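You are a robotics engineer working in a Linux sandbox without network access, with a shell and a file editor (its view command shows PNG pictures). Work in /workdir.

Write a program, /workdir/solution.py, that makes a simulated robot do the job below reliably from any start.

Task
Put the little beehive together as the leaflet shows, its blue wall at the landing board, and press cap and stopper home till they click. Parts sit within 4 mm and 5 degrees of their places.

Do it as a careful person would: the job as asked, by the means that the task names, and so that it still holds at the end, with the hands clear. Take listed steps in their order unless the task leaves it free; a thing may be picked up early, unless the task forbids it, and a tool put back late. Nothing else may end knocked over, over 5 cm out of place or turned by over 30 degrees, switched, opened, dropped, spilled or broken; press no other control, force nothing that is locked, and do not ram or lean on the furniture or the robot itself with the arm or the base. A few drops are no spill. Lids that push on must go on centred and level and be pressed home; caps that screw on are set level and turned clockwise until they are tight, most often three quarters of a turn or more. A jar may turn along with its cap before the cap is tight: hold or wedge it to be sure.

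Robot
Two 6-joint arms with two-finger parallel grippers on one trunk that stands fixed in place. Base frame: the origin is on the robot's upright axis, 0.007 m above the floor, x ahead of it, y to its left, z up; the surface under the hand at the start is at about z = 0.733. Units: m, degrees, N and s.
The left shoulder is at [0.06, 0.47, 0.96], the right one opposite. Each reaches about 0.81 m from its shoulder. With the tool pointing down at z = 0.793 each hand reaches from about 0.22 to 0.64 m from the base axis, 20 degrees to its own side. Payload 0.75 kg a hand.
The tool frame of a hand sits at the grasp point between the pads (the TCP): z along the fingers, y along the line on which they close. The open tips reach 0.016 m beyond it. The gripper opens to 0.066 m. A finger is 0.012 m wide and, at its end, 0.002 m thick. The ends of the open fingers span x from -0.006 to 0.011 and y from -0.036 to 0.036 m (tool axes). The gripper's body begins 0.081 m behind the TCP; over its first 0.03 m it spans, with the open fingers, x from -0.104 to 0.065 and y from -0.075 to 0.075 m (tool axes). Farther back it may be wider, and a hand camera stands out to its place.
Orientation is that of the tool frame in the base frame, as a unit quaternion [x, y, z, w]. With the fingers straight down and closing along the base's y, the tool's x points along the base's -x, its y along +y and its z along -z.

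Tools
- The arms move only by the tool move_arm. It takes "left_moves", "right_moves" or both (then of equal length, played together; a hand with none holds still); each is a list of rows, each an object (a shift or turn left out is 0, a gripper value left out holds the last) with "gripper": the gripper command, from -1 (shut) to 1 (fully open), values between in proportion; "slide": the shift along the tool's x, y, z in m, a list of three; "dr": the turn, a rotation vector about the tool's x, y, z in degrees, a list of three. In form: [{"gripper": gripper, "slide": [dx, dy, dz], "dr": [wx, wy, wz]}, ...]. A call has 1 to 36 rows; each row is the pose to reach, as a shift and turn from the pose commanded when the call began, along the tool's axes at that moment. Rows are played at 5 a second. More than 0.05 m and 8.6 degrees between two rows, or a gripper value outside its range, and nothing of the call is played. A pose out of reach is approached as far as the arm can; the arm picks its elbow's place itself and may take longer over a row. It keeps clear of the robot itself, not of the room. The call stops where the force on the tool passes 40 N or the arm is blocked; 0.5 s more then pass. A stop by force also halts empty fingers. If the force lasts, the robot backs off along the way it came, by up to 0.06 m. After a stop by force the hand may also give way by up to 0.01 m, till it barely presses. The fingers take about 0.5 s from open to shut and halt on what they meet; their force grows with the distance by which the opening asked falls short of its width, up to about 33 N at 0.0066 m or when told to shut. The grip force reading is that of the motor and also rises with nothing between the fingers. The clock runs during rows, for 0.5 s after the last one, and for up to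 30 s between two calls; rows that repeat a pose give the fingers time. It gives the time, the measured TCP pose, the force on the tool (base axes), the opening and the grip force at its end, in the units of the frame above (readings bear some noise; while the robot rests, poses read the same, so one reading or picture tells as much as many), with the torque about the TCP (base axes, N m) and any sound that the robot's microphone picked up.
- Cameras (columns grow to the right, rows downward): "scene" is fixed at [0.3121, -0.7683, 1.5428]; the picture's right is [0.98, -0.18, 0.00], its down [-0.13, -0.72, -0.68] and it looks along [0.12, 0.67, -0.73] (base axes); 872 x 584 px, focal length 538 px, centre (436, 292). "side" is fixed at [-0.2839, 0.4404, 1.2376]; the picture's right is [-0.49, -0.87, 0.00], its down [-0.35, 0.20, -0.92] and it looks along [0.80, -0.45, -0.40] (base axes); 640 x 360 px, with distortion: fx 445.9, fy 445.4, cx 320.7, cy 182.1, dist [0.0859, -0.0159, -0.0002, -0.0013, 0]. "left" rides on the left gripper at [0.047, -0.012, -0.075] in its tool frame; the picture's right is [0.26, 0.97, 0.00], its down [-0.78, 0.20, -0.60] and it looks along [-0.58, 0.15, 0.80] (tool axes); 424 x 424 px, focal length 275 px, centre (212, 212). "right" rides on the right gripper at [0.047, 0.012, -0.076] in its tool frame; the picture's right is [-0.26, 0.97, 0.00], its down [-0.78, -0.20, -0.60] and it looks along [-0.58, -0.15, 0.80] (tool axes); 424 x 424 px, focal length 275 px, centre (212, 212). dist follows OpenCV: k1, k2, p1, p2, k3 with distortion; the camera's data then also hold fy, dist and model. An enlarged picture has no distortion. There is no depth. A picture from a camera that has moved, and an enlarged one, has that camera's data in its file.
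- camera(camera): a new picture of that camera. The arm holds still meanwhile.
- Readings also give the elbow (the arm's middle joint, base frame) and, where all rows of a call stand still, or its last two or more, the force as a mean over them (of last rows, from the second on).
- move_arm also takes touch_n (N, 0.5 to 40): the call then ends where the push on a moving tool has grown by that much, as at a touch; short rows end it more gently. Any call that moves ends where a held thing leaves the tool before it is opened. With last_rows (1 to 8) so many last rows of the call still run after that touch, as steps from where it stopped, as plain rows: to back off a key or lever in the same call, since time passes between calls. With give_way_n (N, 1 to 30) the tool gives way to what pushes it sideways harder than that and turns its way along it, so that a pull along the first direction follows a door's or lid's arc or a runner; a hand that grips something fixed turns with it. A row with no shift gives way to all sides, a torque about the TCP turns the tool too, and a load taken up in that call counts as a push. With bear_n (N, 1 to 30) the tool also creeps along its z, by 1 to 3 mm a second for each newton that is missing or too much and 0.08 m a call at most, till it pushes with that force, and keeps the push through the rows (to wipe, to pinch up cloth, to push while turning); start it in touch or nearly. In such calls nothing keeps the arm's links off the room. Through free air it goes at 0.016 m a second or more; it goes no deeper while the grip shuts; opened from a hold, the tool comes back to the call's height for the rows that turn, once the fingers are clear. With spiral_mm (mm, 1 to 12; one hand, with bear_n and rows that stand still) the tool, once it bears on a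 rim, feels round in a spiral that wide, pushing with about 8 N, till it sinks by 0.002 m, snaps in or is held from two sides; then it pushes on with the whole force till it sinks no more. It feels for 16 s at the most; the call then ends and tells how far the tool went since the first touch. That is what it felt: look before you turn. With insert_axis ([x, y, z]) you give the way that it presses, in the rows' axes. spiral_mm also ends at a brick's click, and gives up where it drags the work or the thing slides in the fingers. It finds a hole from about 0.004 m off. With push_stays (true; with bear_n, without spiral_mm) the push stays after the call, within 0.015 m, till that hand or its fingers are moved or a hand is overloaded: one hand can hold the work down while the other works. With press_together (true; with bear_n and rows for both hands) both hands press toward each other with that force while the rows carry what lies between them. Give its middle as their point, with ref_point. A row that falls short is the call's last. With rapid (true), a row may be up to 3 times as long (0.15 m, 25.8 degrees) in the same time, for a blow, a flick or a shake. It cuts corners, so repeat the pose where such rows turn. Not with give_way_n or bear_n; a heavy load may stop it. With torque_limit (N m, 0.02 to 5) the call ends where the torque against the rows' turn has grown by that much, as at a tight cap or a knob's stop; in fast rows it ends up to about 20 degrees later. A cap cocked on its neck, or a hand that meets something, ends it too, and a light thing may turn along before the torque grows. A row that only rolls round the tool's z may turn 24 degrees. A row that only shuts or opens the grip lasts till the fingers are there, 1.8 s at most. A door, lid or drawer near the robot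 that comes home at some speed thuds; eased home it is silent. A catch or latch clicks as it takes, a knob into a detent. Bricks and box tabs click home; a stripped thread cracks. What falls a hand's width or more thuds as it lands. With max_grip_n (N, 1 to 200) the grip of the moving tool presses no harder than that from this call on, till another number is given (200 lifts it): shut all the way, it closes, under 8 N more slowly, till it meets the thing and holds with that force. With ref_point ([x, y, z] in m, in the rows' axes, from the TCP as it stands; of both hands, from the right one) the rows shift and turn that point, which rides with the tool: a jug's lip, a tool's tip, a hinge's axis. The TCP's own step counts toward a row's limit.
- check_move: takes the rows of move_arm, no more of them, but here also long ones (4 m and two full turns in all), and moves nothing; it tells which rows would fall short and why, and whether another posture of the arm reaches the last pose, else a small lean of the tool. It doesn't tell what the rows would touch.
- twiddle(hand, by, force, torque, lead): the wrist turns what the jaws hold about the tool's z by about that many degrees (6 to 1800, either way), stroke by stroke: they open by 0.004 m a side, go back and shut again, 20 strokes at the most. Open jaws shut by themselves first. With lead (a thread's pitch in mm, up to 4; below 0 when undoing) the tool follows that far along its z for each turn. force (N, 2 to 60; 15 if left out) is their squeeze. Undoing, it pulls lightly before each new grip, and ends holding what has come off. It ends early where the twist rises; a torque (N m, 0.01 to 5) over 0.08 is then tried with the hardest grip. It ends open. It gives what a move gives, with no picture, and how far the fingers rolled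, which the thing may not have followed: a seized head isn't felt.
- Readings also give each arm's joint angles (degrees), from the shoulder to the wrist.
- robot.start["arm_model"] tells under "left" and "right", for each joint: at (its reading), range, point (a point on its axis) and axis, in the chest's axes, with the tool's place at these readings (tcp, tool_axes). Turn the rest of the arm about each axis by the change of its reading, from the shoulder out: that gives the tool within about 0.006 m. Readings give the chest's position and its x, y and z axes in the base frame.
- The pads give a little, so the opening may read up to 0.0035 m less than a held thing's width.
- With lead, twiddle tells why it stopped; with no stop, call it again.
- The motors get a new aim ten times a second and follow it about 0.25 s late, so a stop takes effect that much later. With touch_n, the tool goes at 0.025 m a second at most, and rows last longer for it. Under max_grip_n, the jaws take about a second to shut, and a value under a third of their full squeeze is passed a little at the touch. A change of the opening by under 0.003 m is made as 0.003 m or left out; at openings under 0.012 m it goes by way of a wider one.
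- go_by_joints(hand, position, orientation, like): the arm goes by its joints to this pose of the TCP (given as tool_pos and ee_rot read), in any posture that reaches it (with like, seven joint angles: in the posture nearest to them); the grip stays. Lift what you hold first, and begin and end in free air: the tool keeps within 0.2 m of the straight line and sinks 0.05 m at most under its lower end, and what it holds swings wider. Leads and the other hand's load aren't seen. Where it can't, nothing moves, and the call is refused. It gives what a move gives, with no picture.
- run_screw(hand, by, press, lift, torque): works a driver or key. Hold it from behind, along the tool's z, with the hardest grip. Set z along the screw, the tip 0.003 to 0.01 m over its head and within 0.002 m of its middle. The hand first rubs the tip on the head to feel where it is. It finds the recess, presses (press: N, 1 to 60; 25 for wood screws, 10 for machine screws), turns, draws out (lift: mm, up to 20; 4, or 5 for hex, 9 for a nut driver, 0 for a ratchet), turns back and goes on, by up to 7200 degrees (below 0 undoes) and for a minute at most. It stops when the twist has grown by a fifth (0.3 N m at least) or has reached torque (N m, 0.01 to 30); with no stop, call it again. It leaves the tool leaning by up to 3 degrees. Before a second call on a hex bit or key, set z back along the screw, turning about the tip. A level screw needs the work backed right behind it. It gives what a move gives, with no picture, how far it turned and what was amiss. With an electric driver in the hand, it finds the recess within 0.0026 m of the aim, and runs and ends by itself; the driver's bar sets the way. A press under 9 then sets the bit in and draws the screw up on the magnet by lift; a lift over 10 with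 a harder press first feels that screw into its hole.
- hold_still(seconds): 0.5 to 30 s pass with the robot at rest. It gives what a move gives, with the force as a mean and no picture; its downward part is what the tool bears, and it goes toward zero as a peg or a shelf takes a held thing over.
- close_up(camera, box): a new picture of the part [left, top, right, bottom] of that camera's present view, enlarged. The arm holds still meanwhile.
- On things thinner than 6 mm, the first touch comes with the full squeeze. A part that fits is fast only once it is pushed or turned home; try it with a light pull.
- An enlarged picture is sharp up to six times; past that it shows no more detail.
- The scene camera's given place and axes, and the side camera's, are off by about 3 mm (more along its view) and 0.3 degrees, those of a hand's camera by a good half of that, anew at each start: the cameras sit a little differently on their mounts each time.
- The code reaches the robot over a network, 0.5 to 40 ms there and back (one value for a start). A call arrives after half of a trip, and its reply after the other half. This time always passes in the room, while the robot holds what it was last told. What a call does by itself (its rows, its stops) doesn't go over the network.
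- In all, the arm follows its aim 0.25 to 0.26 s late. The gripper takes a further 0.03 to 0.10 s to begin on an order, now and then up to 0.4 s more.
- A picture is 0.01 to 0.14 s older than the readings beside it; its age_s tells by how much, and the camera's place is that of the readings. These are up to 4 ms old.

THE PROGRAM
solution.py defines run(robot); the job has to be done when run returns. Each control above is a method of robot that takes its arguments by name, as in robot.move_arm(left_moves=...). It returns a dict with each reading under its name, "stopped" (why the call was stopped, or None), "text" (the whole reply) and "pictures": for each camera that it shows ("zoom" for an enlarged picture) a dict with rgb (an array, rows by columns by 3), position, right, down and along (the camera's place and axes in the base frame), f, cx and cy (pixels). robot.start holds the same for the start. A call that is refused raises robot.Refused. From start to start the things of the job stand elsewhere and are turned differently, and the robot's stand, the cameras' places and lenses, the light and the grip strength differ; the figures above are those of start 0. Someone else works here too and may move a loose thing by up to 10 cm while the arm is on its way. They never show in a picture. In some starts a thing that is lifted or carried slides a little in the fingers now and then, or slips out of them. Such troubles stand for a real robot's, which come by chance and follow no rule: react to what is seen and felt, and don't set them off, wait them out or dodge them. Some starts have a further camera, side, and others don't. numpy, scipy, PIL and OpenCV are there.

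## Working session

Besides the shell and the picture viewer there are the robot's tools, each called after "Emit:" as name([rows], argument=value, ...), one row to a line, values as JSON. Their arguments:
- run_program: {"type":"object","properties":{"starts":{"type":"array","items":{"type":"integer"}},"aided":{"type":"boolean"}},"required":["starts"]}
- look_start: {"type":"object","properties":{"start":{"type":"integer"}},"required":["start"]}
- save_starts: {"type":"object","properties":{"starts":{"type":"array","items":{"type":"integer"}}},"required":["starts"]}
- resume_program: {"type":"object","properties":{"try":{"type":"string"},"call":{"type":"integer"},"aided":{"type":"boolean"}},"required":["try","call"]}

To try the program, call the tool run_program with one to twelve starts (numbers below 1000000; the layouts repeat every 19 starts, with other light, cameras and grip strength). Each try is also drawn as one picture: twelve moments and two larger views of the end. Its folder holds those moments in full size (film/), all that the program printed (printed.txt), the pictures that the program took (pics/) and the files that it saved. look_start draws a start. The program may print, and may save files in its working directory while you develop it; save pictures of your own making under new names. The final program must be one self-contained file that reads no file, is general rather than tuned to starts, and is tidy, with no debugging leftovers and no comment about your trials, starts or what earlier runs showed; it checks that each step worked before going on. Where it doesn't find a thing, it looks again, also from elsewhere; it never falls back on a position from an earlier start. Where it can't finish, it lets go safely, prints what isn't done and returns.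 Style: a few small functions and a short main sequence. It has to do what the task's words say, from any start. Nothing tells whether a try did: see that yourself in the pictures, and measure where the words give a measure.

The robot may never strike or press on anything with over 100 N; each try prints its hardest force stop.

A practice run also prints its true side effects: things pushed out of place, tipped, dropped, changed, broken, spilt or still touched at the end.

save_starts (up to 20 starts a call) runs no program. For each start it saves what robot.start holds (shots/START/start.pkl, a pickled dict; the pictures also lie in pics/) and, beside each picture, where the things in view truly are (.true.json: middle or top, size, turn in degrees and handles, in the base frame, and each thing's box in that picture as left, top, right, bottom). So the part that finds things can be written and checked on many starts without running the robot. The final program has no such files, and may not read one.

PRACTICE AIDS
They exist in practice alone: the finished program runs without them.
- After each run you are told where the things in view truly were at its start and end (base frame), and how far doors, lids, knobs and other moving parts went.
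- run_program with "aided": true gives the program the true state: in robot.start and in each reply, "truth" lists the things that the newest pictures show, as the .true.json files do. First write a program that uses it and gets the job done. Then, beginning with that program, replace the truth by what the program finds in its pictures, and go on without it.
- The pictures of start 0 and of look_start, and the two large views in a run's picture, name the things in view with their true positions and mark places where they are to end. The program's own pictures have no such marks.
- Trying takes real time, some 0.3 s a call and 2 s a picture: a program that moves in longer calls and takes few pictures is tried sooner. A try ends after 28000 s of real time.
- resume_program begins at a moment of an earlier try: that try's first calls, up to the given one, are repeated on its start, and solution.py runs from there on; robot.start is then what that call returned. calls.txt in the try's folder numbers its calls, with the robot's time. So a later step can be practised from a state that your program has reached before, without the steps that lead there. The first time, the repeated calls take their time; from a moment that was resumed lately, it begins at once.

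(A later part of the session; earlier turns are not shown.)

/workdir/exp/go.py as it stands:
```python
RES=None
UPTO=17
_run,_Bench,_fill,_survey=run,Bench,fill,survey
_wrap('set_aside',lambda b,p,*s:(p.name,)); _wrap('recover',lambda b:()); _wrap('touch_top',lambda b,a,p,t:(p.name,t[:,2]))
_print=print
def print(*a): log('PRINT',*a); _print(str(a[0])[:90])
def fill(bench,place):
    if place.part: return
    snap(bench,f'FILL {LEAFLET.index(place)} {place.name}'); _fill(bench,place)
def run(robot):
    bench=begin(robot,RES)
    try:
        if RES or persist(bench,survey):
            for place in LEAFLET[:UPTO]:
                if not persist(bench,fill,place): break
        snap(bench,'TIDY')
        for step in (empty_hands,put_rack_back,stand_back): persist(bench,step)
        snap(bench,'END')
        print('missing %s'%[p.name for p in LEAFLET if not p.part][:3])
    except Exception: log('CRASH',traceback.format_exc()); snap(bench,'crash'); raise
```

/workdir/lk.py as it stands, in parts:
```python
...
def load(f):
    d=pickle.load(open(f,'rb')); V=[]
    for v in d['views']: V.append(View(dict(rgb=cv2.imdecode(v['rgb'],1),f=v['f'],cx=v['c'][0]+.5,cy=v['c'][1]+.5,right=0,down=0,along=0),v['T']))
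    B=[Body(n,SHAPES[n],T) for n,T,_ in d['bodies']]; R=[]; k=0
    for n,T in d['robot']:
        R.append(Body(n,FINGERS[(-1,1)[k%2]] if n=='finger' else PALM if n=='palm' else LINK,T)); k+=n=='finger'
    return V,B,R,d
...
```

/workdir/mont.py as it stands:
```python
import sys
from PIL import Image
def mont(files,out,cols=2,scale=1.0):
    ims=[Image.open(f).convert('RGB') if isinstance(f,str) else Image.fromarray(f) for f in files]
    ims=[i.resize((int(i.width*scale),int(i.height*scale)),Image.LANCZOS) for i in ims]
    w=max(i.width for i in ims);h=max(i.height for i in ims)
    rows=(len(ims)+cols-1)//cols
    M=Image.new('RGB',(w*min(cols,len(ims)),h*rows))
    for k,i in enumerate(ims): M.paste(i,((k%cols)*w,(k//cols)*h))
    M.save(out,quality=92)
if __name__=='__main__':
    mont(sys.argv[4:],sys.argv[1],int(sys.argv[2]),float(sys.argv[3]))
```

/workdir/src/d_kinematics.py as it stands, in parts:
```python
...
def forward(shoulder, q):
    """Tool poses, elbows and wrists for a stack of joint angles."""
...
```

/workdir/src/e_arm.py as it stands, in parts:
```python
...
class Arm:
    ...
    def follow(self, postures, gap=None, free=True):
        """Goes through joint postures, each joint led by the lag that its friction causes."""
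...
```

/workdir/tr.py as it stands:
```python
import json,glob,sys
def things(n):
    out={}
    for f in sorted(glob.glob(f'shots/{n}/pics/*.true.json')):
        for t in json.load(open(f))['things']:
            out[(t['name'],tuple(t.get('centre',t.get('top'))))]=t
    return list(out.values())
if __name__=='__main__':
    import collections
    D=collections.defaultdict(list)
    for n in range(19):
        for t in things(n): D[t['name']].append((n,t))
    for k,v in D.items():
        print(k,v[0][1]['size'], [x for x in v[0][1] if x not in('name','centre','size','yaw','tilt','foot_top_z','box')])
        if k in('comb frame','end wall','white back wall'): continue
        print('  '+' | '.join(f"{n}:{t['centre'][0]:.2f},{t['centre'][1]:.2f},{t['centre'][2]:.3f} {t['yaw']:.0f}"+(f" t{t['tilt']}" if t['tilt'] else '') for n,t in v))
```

```bash
cd /workdir && ./lq 031_start128 | grep -v "pulled\|SEATED .* wall\|SET_IN" | head -90
```

```text
[81 71] SNAP FILL 0 white wall
[81 78] drag plan wall rack merit 4.6 from 40.0 [ -4.6 -22.6 14. ] 3 of 3 try 0 31826 []
[81 82] drag plan floor merit 22.0 from 319.3 [-95.7 -63.5 -2.8] 8 of 8 try 0 64959 ['yellow slide', 'cage', 'green slide', 'cap']
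[81 82] SET_ASIDE cage
[86 90] PINCH right cage lean 0
[115 110] SET_ASIDE yellow slide
[117 113] PINCH right yellow slide lean 0
[132 124] move_arm ['stopped in row 5 (right hand): the held thing left the tool; the commanded pose is now the measured one']
[132 124] PRINT stopped in row 5 (right hand): the held thing left the tool; the commanded pose is now the measured one
[132 124] RECOVER
[151 141] SNAP FILL 0 white wall
[151 145] drag plan wall rack merit 4.6 from 40.0 [ -4.1 -20.1 13.8] 3 of 3 try 0 32334 []
[151 148] drag plan floor merit 21.9 from 317.9 [-96. -62.5 -3. ] 8 of 8 try 0 63483 ['green slide', 'cap', 'yellow slide']
[151 149] SET_ASIDE yellow slide
[154 155] PINCH right yellow slide lean 0
[184 175] SET_ASIDE green slide
[185 179] PINCH right green slide lean 0
[214 204] SET_ASIDE cap
[216 207] PINCH right cap lean 0
[244 232] PINCH right floor lean 0
[292 274] DRAGGED [-2.7 1.4 -0.1 0. 0. 2.3]
[292 279] drag plan wall rack merit 4.7 from 40.4 [ -4.4 -20.5 13.9] 3 of 3 try 0 29067 []
[293 283] PINCH left end wall lean 18
[335 320] DRAGGED [10.3 3.7 -0.5 0. 0. -1.9]
[338 323] PINCH left white wall lean 9
[363 349] PINCH right white wall lean 0
[406 392] mouth [ 2.2 0.1 102.1 0.1 -0.5 -0.4] -2.0 [0. 0.]
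[420 401] mouth [-0.6 0.5 98. 0.3 -0.2 0. ] -6.6 [-1.3 -0. ]
[434 413] SNAP FILL 1 blue wall
[437 418] PINCH left blue wall lean 0
[459 439] PINCH right blue wall lean 0
[495 479] mouth [-0.9 -0. 98.1 0.1 0. -0.1] -6.7 [0. 0.]
[509 491] SNAP FILL 2 end wall
[511 496] PINCH left end wall lean 0
[536 523] PINCH right end wall lean 0
[579 566] mouth [ 0.6 0.9 102.4 0.3 -0.4 -0.1] -2.2 [0. 0.]
[592 574] mouth [ 1.7 -1.3 103.8 -0.1 -0.5 0.3] -1.0 [-0.4 -0.5]
[611 585] mouth [ 0.3 0.3 96.1 0.1 -0.5 -0.2] -8.7 [-1.2 0.5]
[625 595] SNAP FILL 3 end wall
[627 600] PINCH left end wall lean 0
[650 619] PINCH right end wall lean 0
[692 655] mouth [ 0. -0.2 96. -0.1 -0.1 -0.1] -8.8 [0. 0.]
[706 666] SNAP FILL 4 yellow slide
[708 668] PINCH right yellow slide lean 0
[726 684] PINCH left yellow slide lean 0
[746 708] PINCH right yellow slide lean 0
[785 746] mouth [-0.3 7. 41.4 2.6 -0.8 -0.1] -6.1 [0. 0.]
[796 755] look yellow slide 0.15/206 moved [ 0. -7. -32. -1. -1.3 -0.2] 4 views all 0.47
[799 757] look yellow slide 0.05/192 moved [-0.5 -0.4 0.1 0.1 -0.3 0. ] 3 views all 0.43
[802 759] look yellow slide 0.07/194 moved [ 0.3 0.1 0.1 0.2 -0.3 -0.2] 3 views all 0.44
[802 759] PRINT the yellow slide is not where it was
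[802 759] RECOVER
[811 766] look yellow slide 0.02/194 moved [ 1.7 3.2 -2.2 -0.7 0.4 -0.1] 3 views all 0.45
[833 790] SNAP FILL 4 yellow slide
[836 793] PINCH right yellow slide lean 0
[856 812] PINCH left yellow slide lean 0
[873 833] PINCH right yellow slide lean 0
[918 874] mouth [ 1.5 -0. 40. 0.9 -0.2 -0.5] -7.9 [0. 0.]
[932 885] SEATED yellow slide [-0.2 -0.3 7.8] [-1.3 -0.6 -0.8] False
[932 885] PRINT the yellow slide does not sit right
[932 885] RECOVER
[941 894] SNAP FILL 4 yellow slide
[944 896] PINCH right yellow slide lean 0
[954 904] look yellow slide 0.19/318 moved [-0.2 0. 0.1 0. -0. -0. ] 4 views all 0.48
[984 932] mouth [ 0.2 -0.3 38.9 0.8 -0.2 -0.1] -9.0 [0. 0.]
[998 942] SEATED yellow slide [ 0.1 0.7 -0.2] [-0.6 0.5 -0.2] False
[998 942] SNAP FILL 5 green slide
[1000 944] PINCH right green slide lean 0
[1037 977] mouth [ 0.6 -0. 48.3 0.1 0.1 0. ] -6.7 [0. 0.]
[1051 987] SEATED green slide [ 0.7 -0.2 0.2] [ 0.4 -0.3 0.2] False
[1051 987] SNAP FILL 6 feeder
[1053 992] PINCH left feeder lean 0
[1077 1011] move_arm ['stopped in row 4 (left hand): the held thing left the tool; the commanded pose is now the measured one']
[1077 1011] PRINT stopped in row 4 (left hand): the held thing left the tool; the commanded pose is now the measured one
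[1077 1011] RECOVER
[1094 1029] SNAP FILL 6 feeder
[1097 1032] PRINT the feeder is out of reach
[1097 1032] RECOVER
[1102 1036] SNAP FILL 6 feeder
[1105 1040] PRINT the feeder is out of reach
[1105 1040] RECOVER
[1108 1042] SNAP FILL 6 feeder
[1111 1045] PRINT the feeder is out of reach
[1111 1045] RECOVER
[1114 1047] SNAP FILL 6 feeder
[1117 1050] PRINT the feeder is out of reach
[1117 1050] RECOVER
[1120 1052] SNAP FILL 6 feeder
[1123 1055] PRINT the feeder is out of reach
[1123 1055] RECOVER
```

```bash
cd /workdir && R=runs/031_start128; awk '{n=substr($1,2)+0} (n>=117&&n<=132)||(n>=1053&&n<=1077)' $R/log.txt | cut -c1-190; sed -n '126,133p;1064,1079p' $R/calls.txt | tr '\n' ';'; python3 - <<'E'
import pickle,numpy as np
from dev import *
np.set_printoptions(precision=0,suppress=True,linewidth=200)
f=open('runs/031_start128/follow.pkl','rb')
while 1:
    try: d=pickle.load(f)
    except: break
    if 120<d['n']<136 or 1060<d['n']<1082: print(d['n'],d['side'],d['held'],len(d['postures']),forward(d['sh'],d['q0'])[0][:3,3]*1e3,forward(d['sh'],d['q1'])[0][:3,3]*1e3,d['F'])
E
```

```text
[117 112] look yellow slide 0.44/358 moved [ 0.2  0.2 -0.4  0.3  0.2  0. ] left [ 0.1 -0.6  0.   0.   0.   0.1] 2 views all 0.49 cpu 0.3
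[117 113] PINCH right yellow slide lean 0 at [ 0.  -1.5 40. ] z [-0.  -1.  -0.3] y [ 1. -0. -0.] 44.0 q [ 19.6  36.6  95.9  -2.3  49.4 -19.5]
[122 118] look yellow slide 0.55/708 moved [ 0.   0.3 -0.1  0.1 -0.1 -0. ] right [ 0.1 -0.6  0.3  0.  -0.2  0. ] 4 views all 0.51 cpu 0.5
[127 120] look yellow slide 0.55/708 moved [ 0.1  0.1 -0.   0.  -0.1 -0. ] 4 views all 0.53 cpu 0.4
[127 121] settle right 0 calls miss 0.31 [ 1.2 -0.4 -1.3  0.1 -0.4 -0.2]
[130 122] settle right 2 calls miss 1.68 [-0.8 -1.9 -1.5 -0.1 -0.2 -0.4]
[131 123] SEIZE right gap 42.9
[132 124] move_arm ['stopped in row 5 (right hand): the held thing left the tool; the commanded pose is now the measured one']
[132 124] PRINT stopped in row 5 (right hand): the held thing left the tool; the commanded pose is now the measured one
[132 124] RECOVER
[1053 992] PINCH left feeder lean 0 at [  0. -34.  78.] z [ 0.   0.9 -0.5] y [-1.  0.  0.] 24.0 q [ -66.2   29.3  121.9  105.8   47.3 -147.3]
[1059 998] look feeder 0.51/1047 moved [-0.6  0.5  0.5 -0.3  0.3  0.1] left [-0.2  0.6  0.1  0.1 -0.   0.1] 5 views all 0.49 cpu 0.7
[1064 1000] look feeder 0.50/927 moved [-0.1  0.1 -0.   0.   0.  -0. ] 4 views all 0.53 cpu 0.6
[1064 1000] settle left 0 calls miss 0.92 [ 3.1 -1.   0.9 -0.4 -0.2 -0.1]
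[1067 1002] settle left 2 calls miss 1.27 [ 0.6  1.6  0.3  0.4 -0.1  0.4]
[1068 1003] SEIZE left gap 23.1
[1071 1006] look frame rack 0.45/279 moved [ 0.   0.2 -0.   0.   0.  -0. ] 2 views all 0.53 cpu 0.4
[1075 1008] look feeder 0.53/902 moved [ 1.2  2.2  0.3  1.4 -0.7  0.2] 4 views all 0.54 cpu 0.6
[1077 1011] move_arm ['stopped in row 4 (left hand): the held thing left the tool; the commanded pose is now the measured one']
[1077 1011] PRINT stopped in row 4 (left hand): the held thing left the tool; the commanded pose is now the measured one
[1077 1011] RECOVER
126 94.7 s camera;127 94.7 s close_up;128 96.2 s move_arm;129 96.9 s move_arm;130 97.8 s move_arm;131 99.4 s move_arm;132 101.3 s move_arm;133 102.2 s move_arm;1064 879.7 s close_up;1065 881.3 s move_arm;1066 882.2 s move_arm;1067 883.1 s move_arm;1068 884.2 s move_arm;1069 886.1 s move_arm;1070 886.2 s close_up;1071 886.2 s close_up;1072 886.6 s close_up;1073 886.6 s camera;1074 886.6 s close_up;1075 886.7 s close_up;1076 888.3 s move_arm;1077 890.3 s move_arm;1078 891.2 s move_arm;1079 896.5 s move_arm;123 right None 2 [ 478. -329.  808.] [ 478. -330.  781.] [1. 0. 3.]
128 right None 3 [ 478. -330.  781.] [ 479. -330.  760.] [1. 0. 3.]
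129 right None 1 [ 479. -330.  760.] [ 479. -330.  759.] [ 1.  1. -1.]
130 right None 1 [ 479. -330.  759.] [ 480. -330.  761.] [-4. -1. -0.]
134 right None 16 [ 486. -327.  790.] [ 489. -327.  892.] [ 1.  0. -4.]
135 right None 18 [ 489. -327.  892.] [ 179. -214. 1068.] [3. 5. 3.]
1065 left None 3 [356. 121. 839.] [375. 118. 829.] [-3.  4.  2.]
1066 left None 1 [375. 118. 829.] [375. 118. 829.] [-2.  4.  2.]
1067 left None 1 [375. 118. 829.] [375. 115. 829.] [-2.  3.  2.]
1069 left feeder 7 [375. 115. 829.] [374. 118. 863.] [ 0.  1. -6.]
1076 left feeder 3 [374. 118. 863.] [373. 116. 875.] [ 2. -5. -4.]
1079 left None 23 [376. 117. 922.] [ 193.  214. 1062.] [ 0. -1. -3.]
```

```bash
cd /workdir
cat src/c_vision.py; sed -n 96,140p src/a_geometry.py
```

```text
# ---------------------------------------------------------------- pictures

def tones(rgb):
    """Brightness and two hue coordinates, on a logarithmic scale."""
    r, g, b = np.moveaxis(np.log(np.asarray(rgb, np.float32) + 10), -1, 0)
    return np.stack([(r + g + b) / 3, r - g, b - g], -1)


class View:
    """A picture, with the pose of its camera and the robot's limbs as they were at the time."""

    def __init__(self, picture, T=None, limbs=()):
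        self.rgb, self.f = np.asarray(picture["rgb"]), picture["f"]
        axes = np.array([picture[k] for k in ("right", "down", "along")]).T
        self.T = pose(picture["position"], Rotation.from_matrix(axes).as_matrix()) if T is None else T
        self.centre = np.array([picture["cx"], picture["cy"]]) - 0.5
        self.size = np.array(self.rgb.shape[1::-1])
        self.tones = tones(cv2.GaussianBlur(self.rgb.astype(np.float32), (0, 0), 0.8))
        self.riders = [(limb.shape, inv(self.T) @ limb.T) for limb in limbs]

    @property
    def limbs(self):
        return [Body("limb", shape, self.T @ T) for shape, T in self.riders]

    def project(self, points):
        p = (points - self.T[:3, 3]) @ self.T[:3, :3]
        return self.centre + self.f * p[..., :2] / np.maximum(p[..., 2:], 1e-4), p[..., 2]

    def rays(self, pixels):
        """Directions in the base frame, one metre long along the camera's axis."""
        p = (pixels - self.centre) / self.f
        return p @ self.T[:3, :2].T + self.T[:3, 2]

    def shows(self, pixels, border=0):
        return ((pixels >= border) & (pixels <= self.size - 1 - border)).all(-1)

    def sample(self, pixels):
        return cv2.remap(self.tones, pixels.astype(np.float32), None, cv2.INTER_LINEAR, borderMode=cv2.BORDER_REPLICATE)

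    def paints(self, pixels):
        """For a grid of pixels, how well each paint fits compared with the best one, from 0 to 1."""
        thinned = self.tones[::6, ::6]
        weight = likeness(thinned, 0) ** 2 + 1e-3
        tone = self.sample(pixels) - [np.average(thinned[..., 0], weights=weight), 0, 0]
        miss = (((tone[..., None, :] - HUES[:, :3]) / HUES[:, 3:]) ** 2).sum(-1)
        return np.exp(-0.5 * (miss - np.minimum(miss.min(-1, keepdims=True), 6))).astype(np.float32)


def trace(view, pixels, bodies):
    """What each pixel should show: depth, index of the body, paint and surface normal."""
    n = len(pixels)
    depth, owner, paint, normal = np.full(n, 9.0), np.full(n, -1), np.zeros(n, int), np.zeros((n, 3))
    rays = view.rays(pixels)
    lines = unit(rays)
    for index, body in enumerate([*bodies, *view.limbs]):
        away = body.middle - view.T[:3, 3]
        near = np.nonzero(away @ away - (lines @ away) ** 2 < body.shape.radius ** 2)[0]
        if not len(near):
            continue
        eye, local = apply(inv(body.T), view.T[:3, 3]), (rays[near] @ body.T[:3, :3]).T
        for solid in body.shape.solids:
            slope = solid.planes[:, :3] @ local + 1e-12
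            t = -(solid.planes[:, :3] @ eye + solid.planes[:, 3])[:, None] / slope
            entries = np.where(slope < 0, t, -9.0)
            entry = entries.max(0)
            hit = (entry < np.where(slope > 0, t, 9.0).min(0)) & (entry > 0.01) & (entry < depth[near])
            if hit.any():
                at = near[hit]
                depth[at], owner[at], paint[at] = entry[hit], index, PAINTS.index(solid.paint)
                normal[at] = solid.planes[entries[:, hit].argmax(0), :3] @ body.T[:3, :3].T
    return depth, owner, paint, normal


def facing_edges(view, body, spacing):
    """Points and tangents on the body's creases and outlines, about so many pixels apart."""
    e = body.shape.edges
    sight = unit(apply(inv(body.T), view.T[:3, 3]) - e[:, :3])
    a, b = (sight * e[:, 6:9]).sum(1), (sight * e[:, 9:12]).sum(1)
    crease = (np.minimum(a, b) > 0.1) & ((e[:, 6:9] * e[:, 9:12]).sum(1) < 0.8)
    points = apply(body.T, e[:, :3])
    pixels, depth = view.project(points)
    length = e[:, 12] * view.f / np.maximum(depth, 0.02) * np.linalg.norm(np.cross(sight, e[:, 3:6]), axis=1)
    keep = (crease | (a * b < 0)) & (depth > 0.02) & view.shows(pixels, 4) & (body.shape.rank < length / spacing)
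    return points[keep], e[keep, 3:6] @ body.T[:3, :3].T


def visible_edges(view, bodies, others, spacing):
    """Edge points that nothing hides: point, pixel, normal, body index and the paint on both sides."""
    found = [facing_edges(view, body, spacing) for body in bodies]
    points, tangents = np.vstack([f[0] for f in found]), np.vstack([f[1] for f in found])
    index = np.repeat(np.arange(len(bodies)), [len(f[0]) for f in found])
    pixels, depth = view.project(points)
    across = unit(view.project(points + 1e-4 * tangents)[0] - pixels) @ np.array([[0, 1], [-1, 0]])
    beside = np.vstack([pixels + k * across for k in (-0.1, 0.1, -2.5, 2.5)])
    far, owner, paint, normal = [a.reshape(4, len(points), *a.shape[1:])
                                 for a in trace(view, beside, [*bodies, *others])]
    seen = (far[:2].max(0) > depth - 0.7 * MM) & (owner[:2] == index).any(0)
    differ = ((paint[2] != paint[3]) | ((normal[2] * normal[3]).sum(1) < 0.9)
              | (np.abs(far[0] - far[1]) > 8 * MM))
    keep = seen & differ & (paint != PAINTS.index("robot")).all(0) & (owner[2:] == index).any(0)
    return points[keep], pixels[keep], across[keep], index[keep], paint[2:, keep], (owner[2:] == index)[:, keep]


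def likeness(tone, paint):
    """How well colours agree with a paint, from 0 to 1."""
    return np.exp(-0.5 * (((tone[..., 1:] - HUES[paint, 1:3]) / HUES[paint, 4:]) ** 2).sum(-1))


def edge_peaks(view, pixels, across, paint, own, reach, count=5):
    """The likeliest edges along each normal, as offsets in pixels and weights."""
    steps = np.arange(-reach - 3, reach + 4)
    line = pixels[:, None] + steps[:, None] * across[:, None]
    along = across[:, None, ::-1] * [1, -1]
    profile = sum(view.sample(line + k * along) for k in (-3, -1.5, 0, 1.5, 3)) / 5
    slope = np.linalg.norm((profile[:, 2:] - profile[:, :-2]) * np.float32([1, 1.5, 1]), axis=2)
    before, here, after = slope[:, 1:-3], slope[:, 2:-2], slope[:, 3:-1]
    weight = here ** 2 / (here ** 2 + 0.05 ** 2) * (0.6 + 0.4 * here / (here + 0.2))
    weight *= (here >= before) & (here > after)
    for side, tone in enumerate((profile[:, :-6], profile[:, 6:])):
        least = np.where(own[side], 0.05, 0.4)[:, None]
        weight *= least + (1 - least) * np.sqrt(likeness(tone, paint[side][:, None]))
    place = steps[3:-3] + np.clip(0.5 * (after - before) / (np.abs(2 * here - before - after) + 1e-6), -0.5, 0.5)
    best = np.argsort(-weight, axis=1)[:, :count]
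    return np.take_along_axis(place, best, 1), np.take_along_axis(weight, best, 1)


# ---------------------------------------------------------------- fitting solids to pictures

def spread(mm, degrees, frame=None):
    """Independent shifts and turns along the axes of a frame, as the columns of a matrix."""
    sizes = np.r_[np.broadcast_to(mm, 3) * MM, np.broadcast_to(degrees, 3) * DEG]
    return (np.kron(np.eye(2), np.eye(3) if frame is None else frame[:3, :3]) * sizes)[:, sizes > 0]


class Play:
    """How far a group of bodies and views may together lie from where they are thought to be."""

    def __init__(self, members, basis, pivot=None):
        self.members, self.basis = members, basis
        self.pivot = members[0].T[:3, 3].copy() if pivot is None else pivot
        self.amount, self.doubt = np.zeros(basis.shape[1]), basis @ basis.T

    def set(self, amount):
        M = motion(self.basis @ amount, self.pivot) @ inv(motion(self.basis @ self.amount, self.pivot))
        self.amount = amount
        for member in self.members:
            member.T = M @ member.T


def edge_evidence(view, bodies, plays, others, limit, spacing):
    """For each visible edge point: how the plays move it, the edges found near it and its blur."""
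    points, pixels, across, index, paint, own = visible_edges(view, bodies, others, spacing)
    scale = view.f / view.project(points)[1]
    lean = ((pixels - view.centre) * across).sum(1) / view.f
    gain = (across @ view.T[:3, :2].T - np.outer(lean, view.T[:3, 2])) * scale[:, None]
    columns = []
    for play in plays:
        sign = np.array([b in play.members for b in bodies], float)[index] - (view in play.members)
        columns.append(np.c_[gain, np.cross(points - play.pivot, gain)] @ play.basis * sign[:, None])
    J = np.hstack(columns)
    if not len(J):
        return J, np.zeros((0, 5)), np.zeros((0, 5)), scale, scale, index
    reach = int(np.clip(2.5 * np.percentile(np.linalg.norm(J, axis=1), 85), 4, limit))
    place, weight = edge_peaks(view, pixels, across, paint, own, reach)
    return J, place, weight, np.hypot(0.6, 0.25 * MM * scale), np.full(len(J), reach), index


def best_amounts(J, place, weight, blur, reach, current, draws):
    """Searches the plays' amounts that lay the edge points on found edges."""
    n, trust = J.shape[1], min(0.3, 60 / len(J))
    J, place, weight = J.astype(np.float32), place.astype(np.float32), weight.astype(np.float32)

    def pull(steps, width):
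        miss = ((steps.astype(np.float32) @ J.T)[:, None] - place.T) / width.astype(np.float32)
        return weight.T * np.exp(-0.5 * np.minimum(miss * miss, 40))

    def merit(steps, width):
        return trust * np.log(0.1 + pull(steps, width).max(1)).sum(1) - 0.5 * ((current + steps) ** 2).sum(1)

    steps = np.zeros((1, n))
    if draws:
        size = min(1.0, np.median(reach / (np.linalg.norm(J, axis=1) + 1e-6)) / 2)
        trials = np.random.default_rng(0).normal(size=(draws, n)) * size
        steps = np.vstack([steps, trials[np.argsort(-merit(trials, np.maximum(blur, reach / 7)))[:draws // 16]]])
    for part in (5, 7, 10, 14, 20, 30, 60, 60):
        width = np.maximum(blur, reach / part)
        share = pull(steps, width)
        share /= (share.sum(1, keepdims=True) + 0.1) * np.float32(width ** 2 / trust)
        stiffness = (J.T * share.sum(1)[:, None]) @ J + np.eye(n)
        steps = np.linalg.solve(stiffness, ((share * place.T).sum(1) @ J - current)[..., None])[..., 0]
    k = np.argmax(merit(steps, 1.5 * blur))
    return current + steps[k], inv(stiffness[k]), pull(steps[k:k + 1], 1.5 * blur)[0].max(0)


def fit(views, bodies, plays, others=(), limits=(36, 12, 5), spacing=7):
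    """Moves the plays till the bodies' edges lie on those in the views.

    Gives, for each body, the share of its edge points that the pictures bear out, and their number.
    """
    support = {body: (0.0, 0) for body in bodies}
    for limit in limits:
        found = [edge_evidence(view, bodies, plays, others, limit, spacing) for view in views]
        *evidence, index = [np.concatenate(column) for column in zip(*found)]
        if len(index) < 8:
            break
        current = np.concatenate([play.amount for play in plays])
        amounts, doubt, borne = best_amounts(*evidence, current, 6 * limit if limit > 8 else 0)
        for play in plays:
            n = len(play.amount)
            play.set(amounts[:n])
            play.doubt = play.basis @ doubt[:n, :n] @ play.basis.T
            amounts, doubt = amounts[n:], doubt[n:, n:]
        support = {b: (borne[index == k].sum() / max((index == k).sum(), 1), (index == k).sum())
                   for k, b in enumerate(bodies)}
    return support

def around(points, reach):
    """The corners of a box that holds the points with so many millimetres to spare."""
    points = np.atleast_2d(points)
    return np.array(grid(*zip(points.min(0) - reach * MM, points.max(0) + reach * MM)))


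# ---------------------------------------------------------------- solids

class Solid:
    """A convex solid of one colour, from corners in millimetres."""

    def __init__(self, corners, paint):
        hull = ConvexHull(np.unique(np.round(np.array(corners, float), 9), axis=0) * MM)
        self.corners, self.paint = hull.points[hull.vertices], paint
        self.planes = hull.equations[np.unique(hull.equations.round(5) + 0.0, axis=0, return_index=True)[1]]

    def edge_points(self, step=1.5 * MM):
        """Rows of point, tangent, the two face normals and the length of edge it stands for."""
        on = np.abs(self.corners @ self.planes[:, :3].T + self.planes[:, 3]) < 1e-6
        rows = []
        for i, j in zip(*np.nonzero(np.triu(on.astype(int) @ on.T, 1) == 2)):
            a, b = self.corners[i], self.corners[j]
            length = np.linalg.norm(b - a)
            n = max(1, int(length / step))
            rest = np.r_[unit(b - a), self.planes[on[i] & on[j], :3].ravel(), length / n]
            rows.append(np.c_[a + np.outer((np.arange(n) + 0.5) / n, b - a), np.tile(rest, (n, 1))])
        return np.vstack(rows)


def box(x, y, z, paint, bevel=0.0):
    """A box; a single number is a half width, and the bevel takes off its top edges."""
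    x, y, z = [(-v, v) if np.isscalar(v) else sorted(v) for v in (x, y, z)]
    b = np.broadcast_to(bevel, 4)
    top = itertools.product((x[0] + b[0], x[1] - b[1]), (y[0] + b[2], y[1] - b[3]), z[1:])
    return Solid([*itertools.product(x, y, (z[0], z[1] - b.max())), *top], paint)


def disc(radius, z, paint, x=0.0, bevel=0.0, taper=0.0):
    """A cylinder; the bevel takes off its upper edge and the taper its lower one."""
    rings = [(radius - taper, z[0]), (radius, z[0] + taper), (radius, z[1] - bevel), (radius - bevel, z[1])]
    return Solid([(x + r * np.cos(a), r * np.sin(a), h) for r, h in rings
                  for a in np.arange(24) * 15 * DEG], paint)
```

```bash
cd /workdir && ls && wc src/*.py exp/devkit.py exp/go.py
```

```text
build.py
calib.py
dev.py
ed.py
exp
fo.py
fw.py
lay.py
lb.py
lg
lk.py
lq
mock.py
mock2.py
mont.py
old
p5
par
pics
r_.py
rl.py
rp.py
runs
sb.py
shots
solution.py
src
start0
t1.py
t10.py
t11.py
t12.py
t13.py
t14.py
t15.py
t16.py
t2.py
t3.py
t4.py
t5.py
t6.py
t7.py
t8.py
t9.py
tm.py
tr.py
v
zo.py
   178    837   6266 src/a_geometry.py
   116   1015   7082 src/b_parts.py
   215   1478  11408 src/c_vision.py
   128   1022   6673 src/d_kinematics.py
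   176   1133   9352 src/e_arm.py
   203   1129   9601 src/f_bench.py
    65    422   3445 src/g_ways.py
   256   1810  14560 src/h_finding.py
   224   1527  11443 src/i_grasps.py
   238   1287  10969 src/j_handling.py
   393   2897  23352 src/k_dragging.py
    80    355   3018 src/l_main.py
   104    420   6335 exp/devkit.py
    20     60    867 exp/go.py
  2396  15392 124371 total
```

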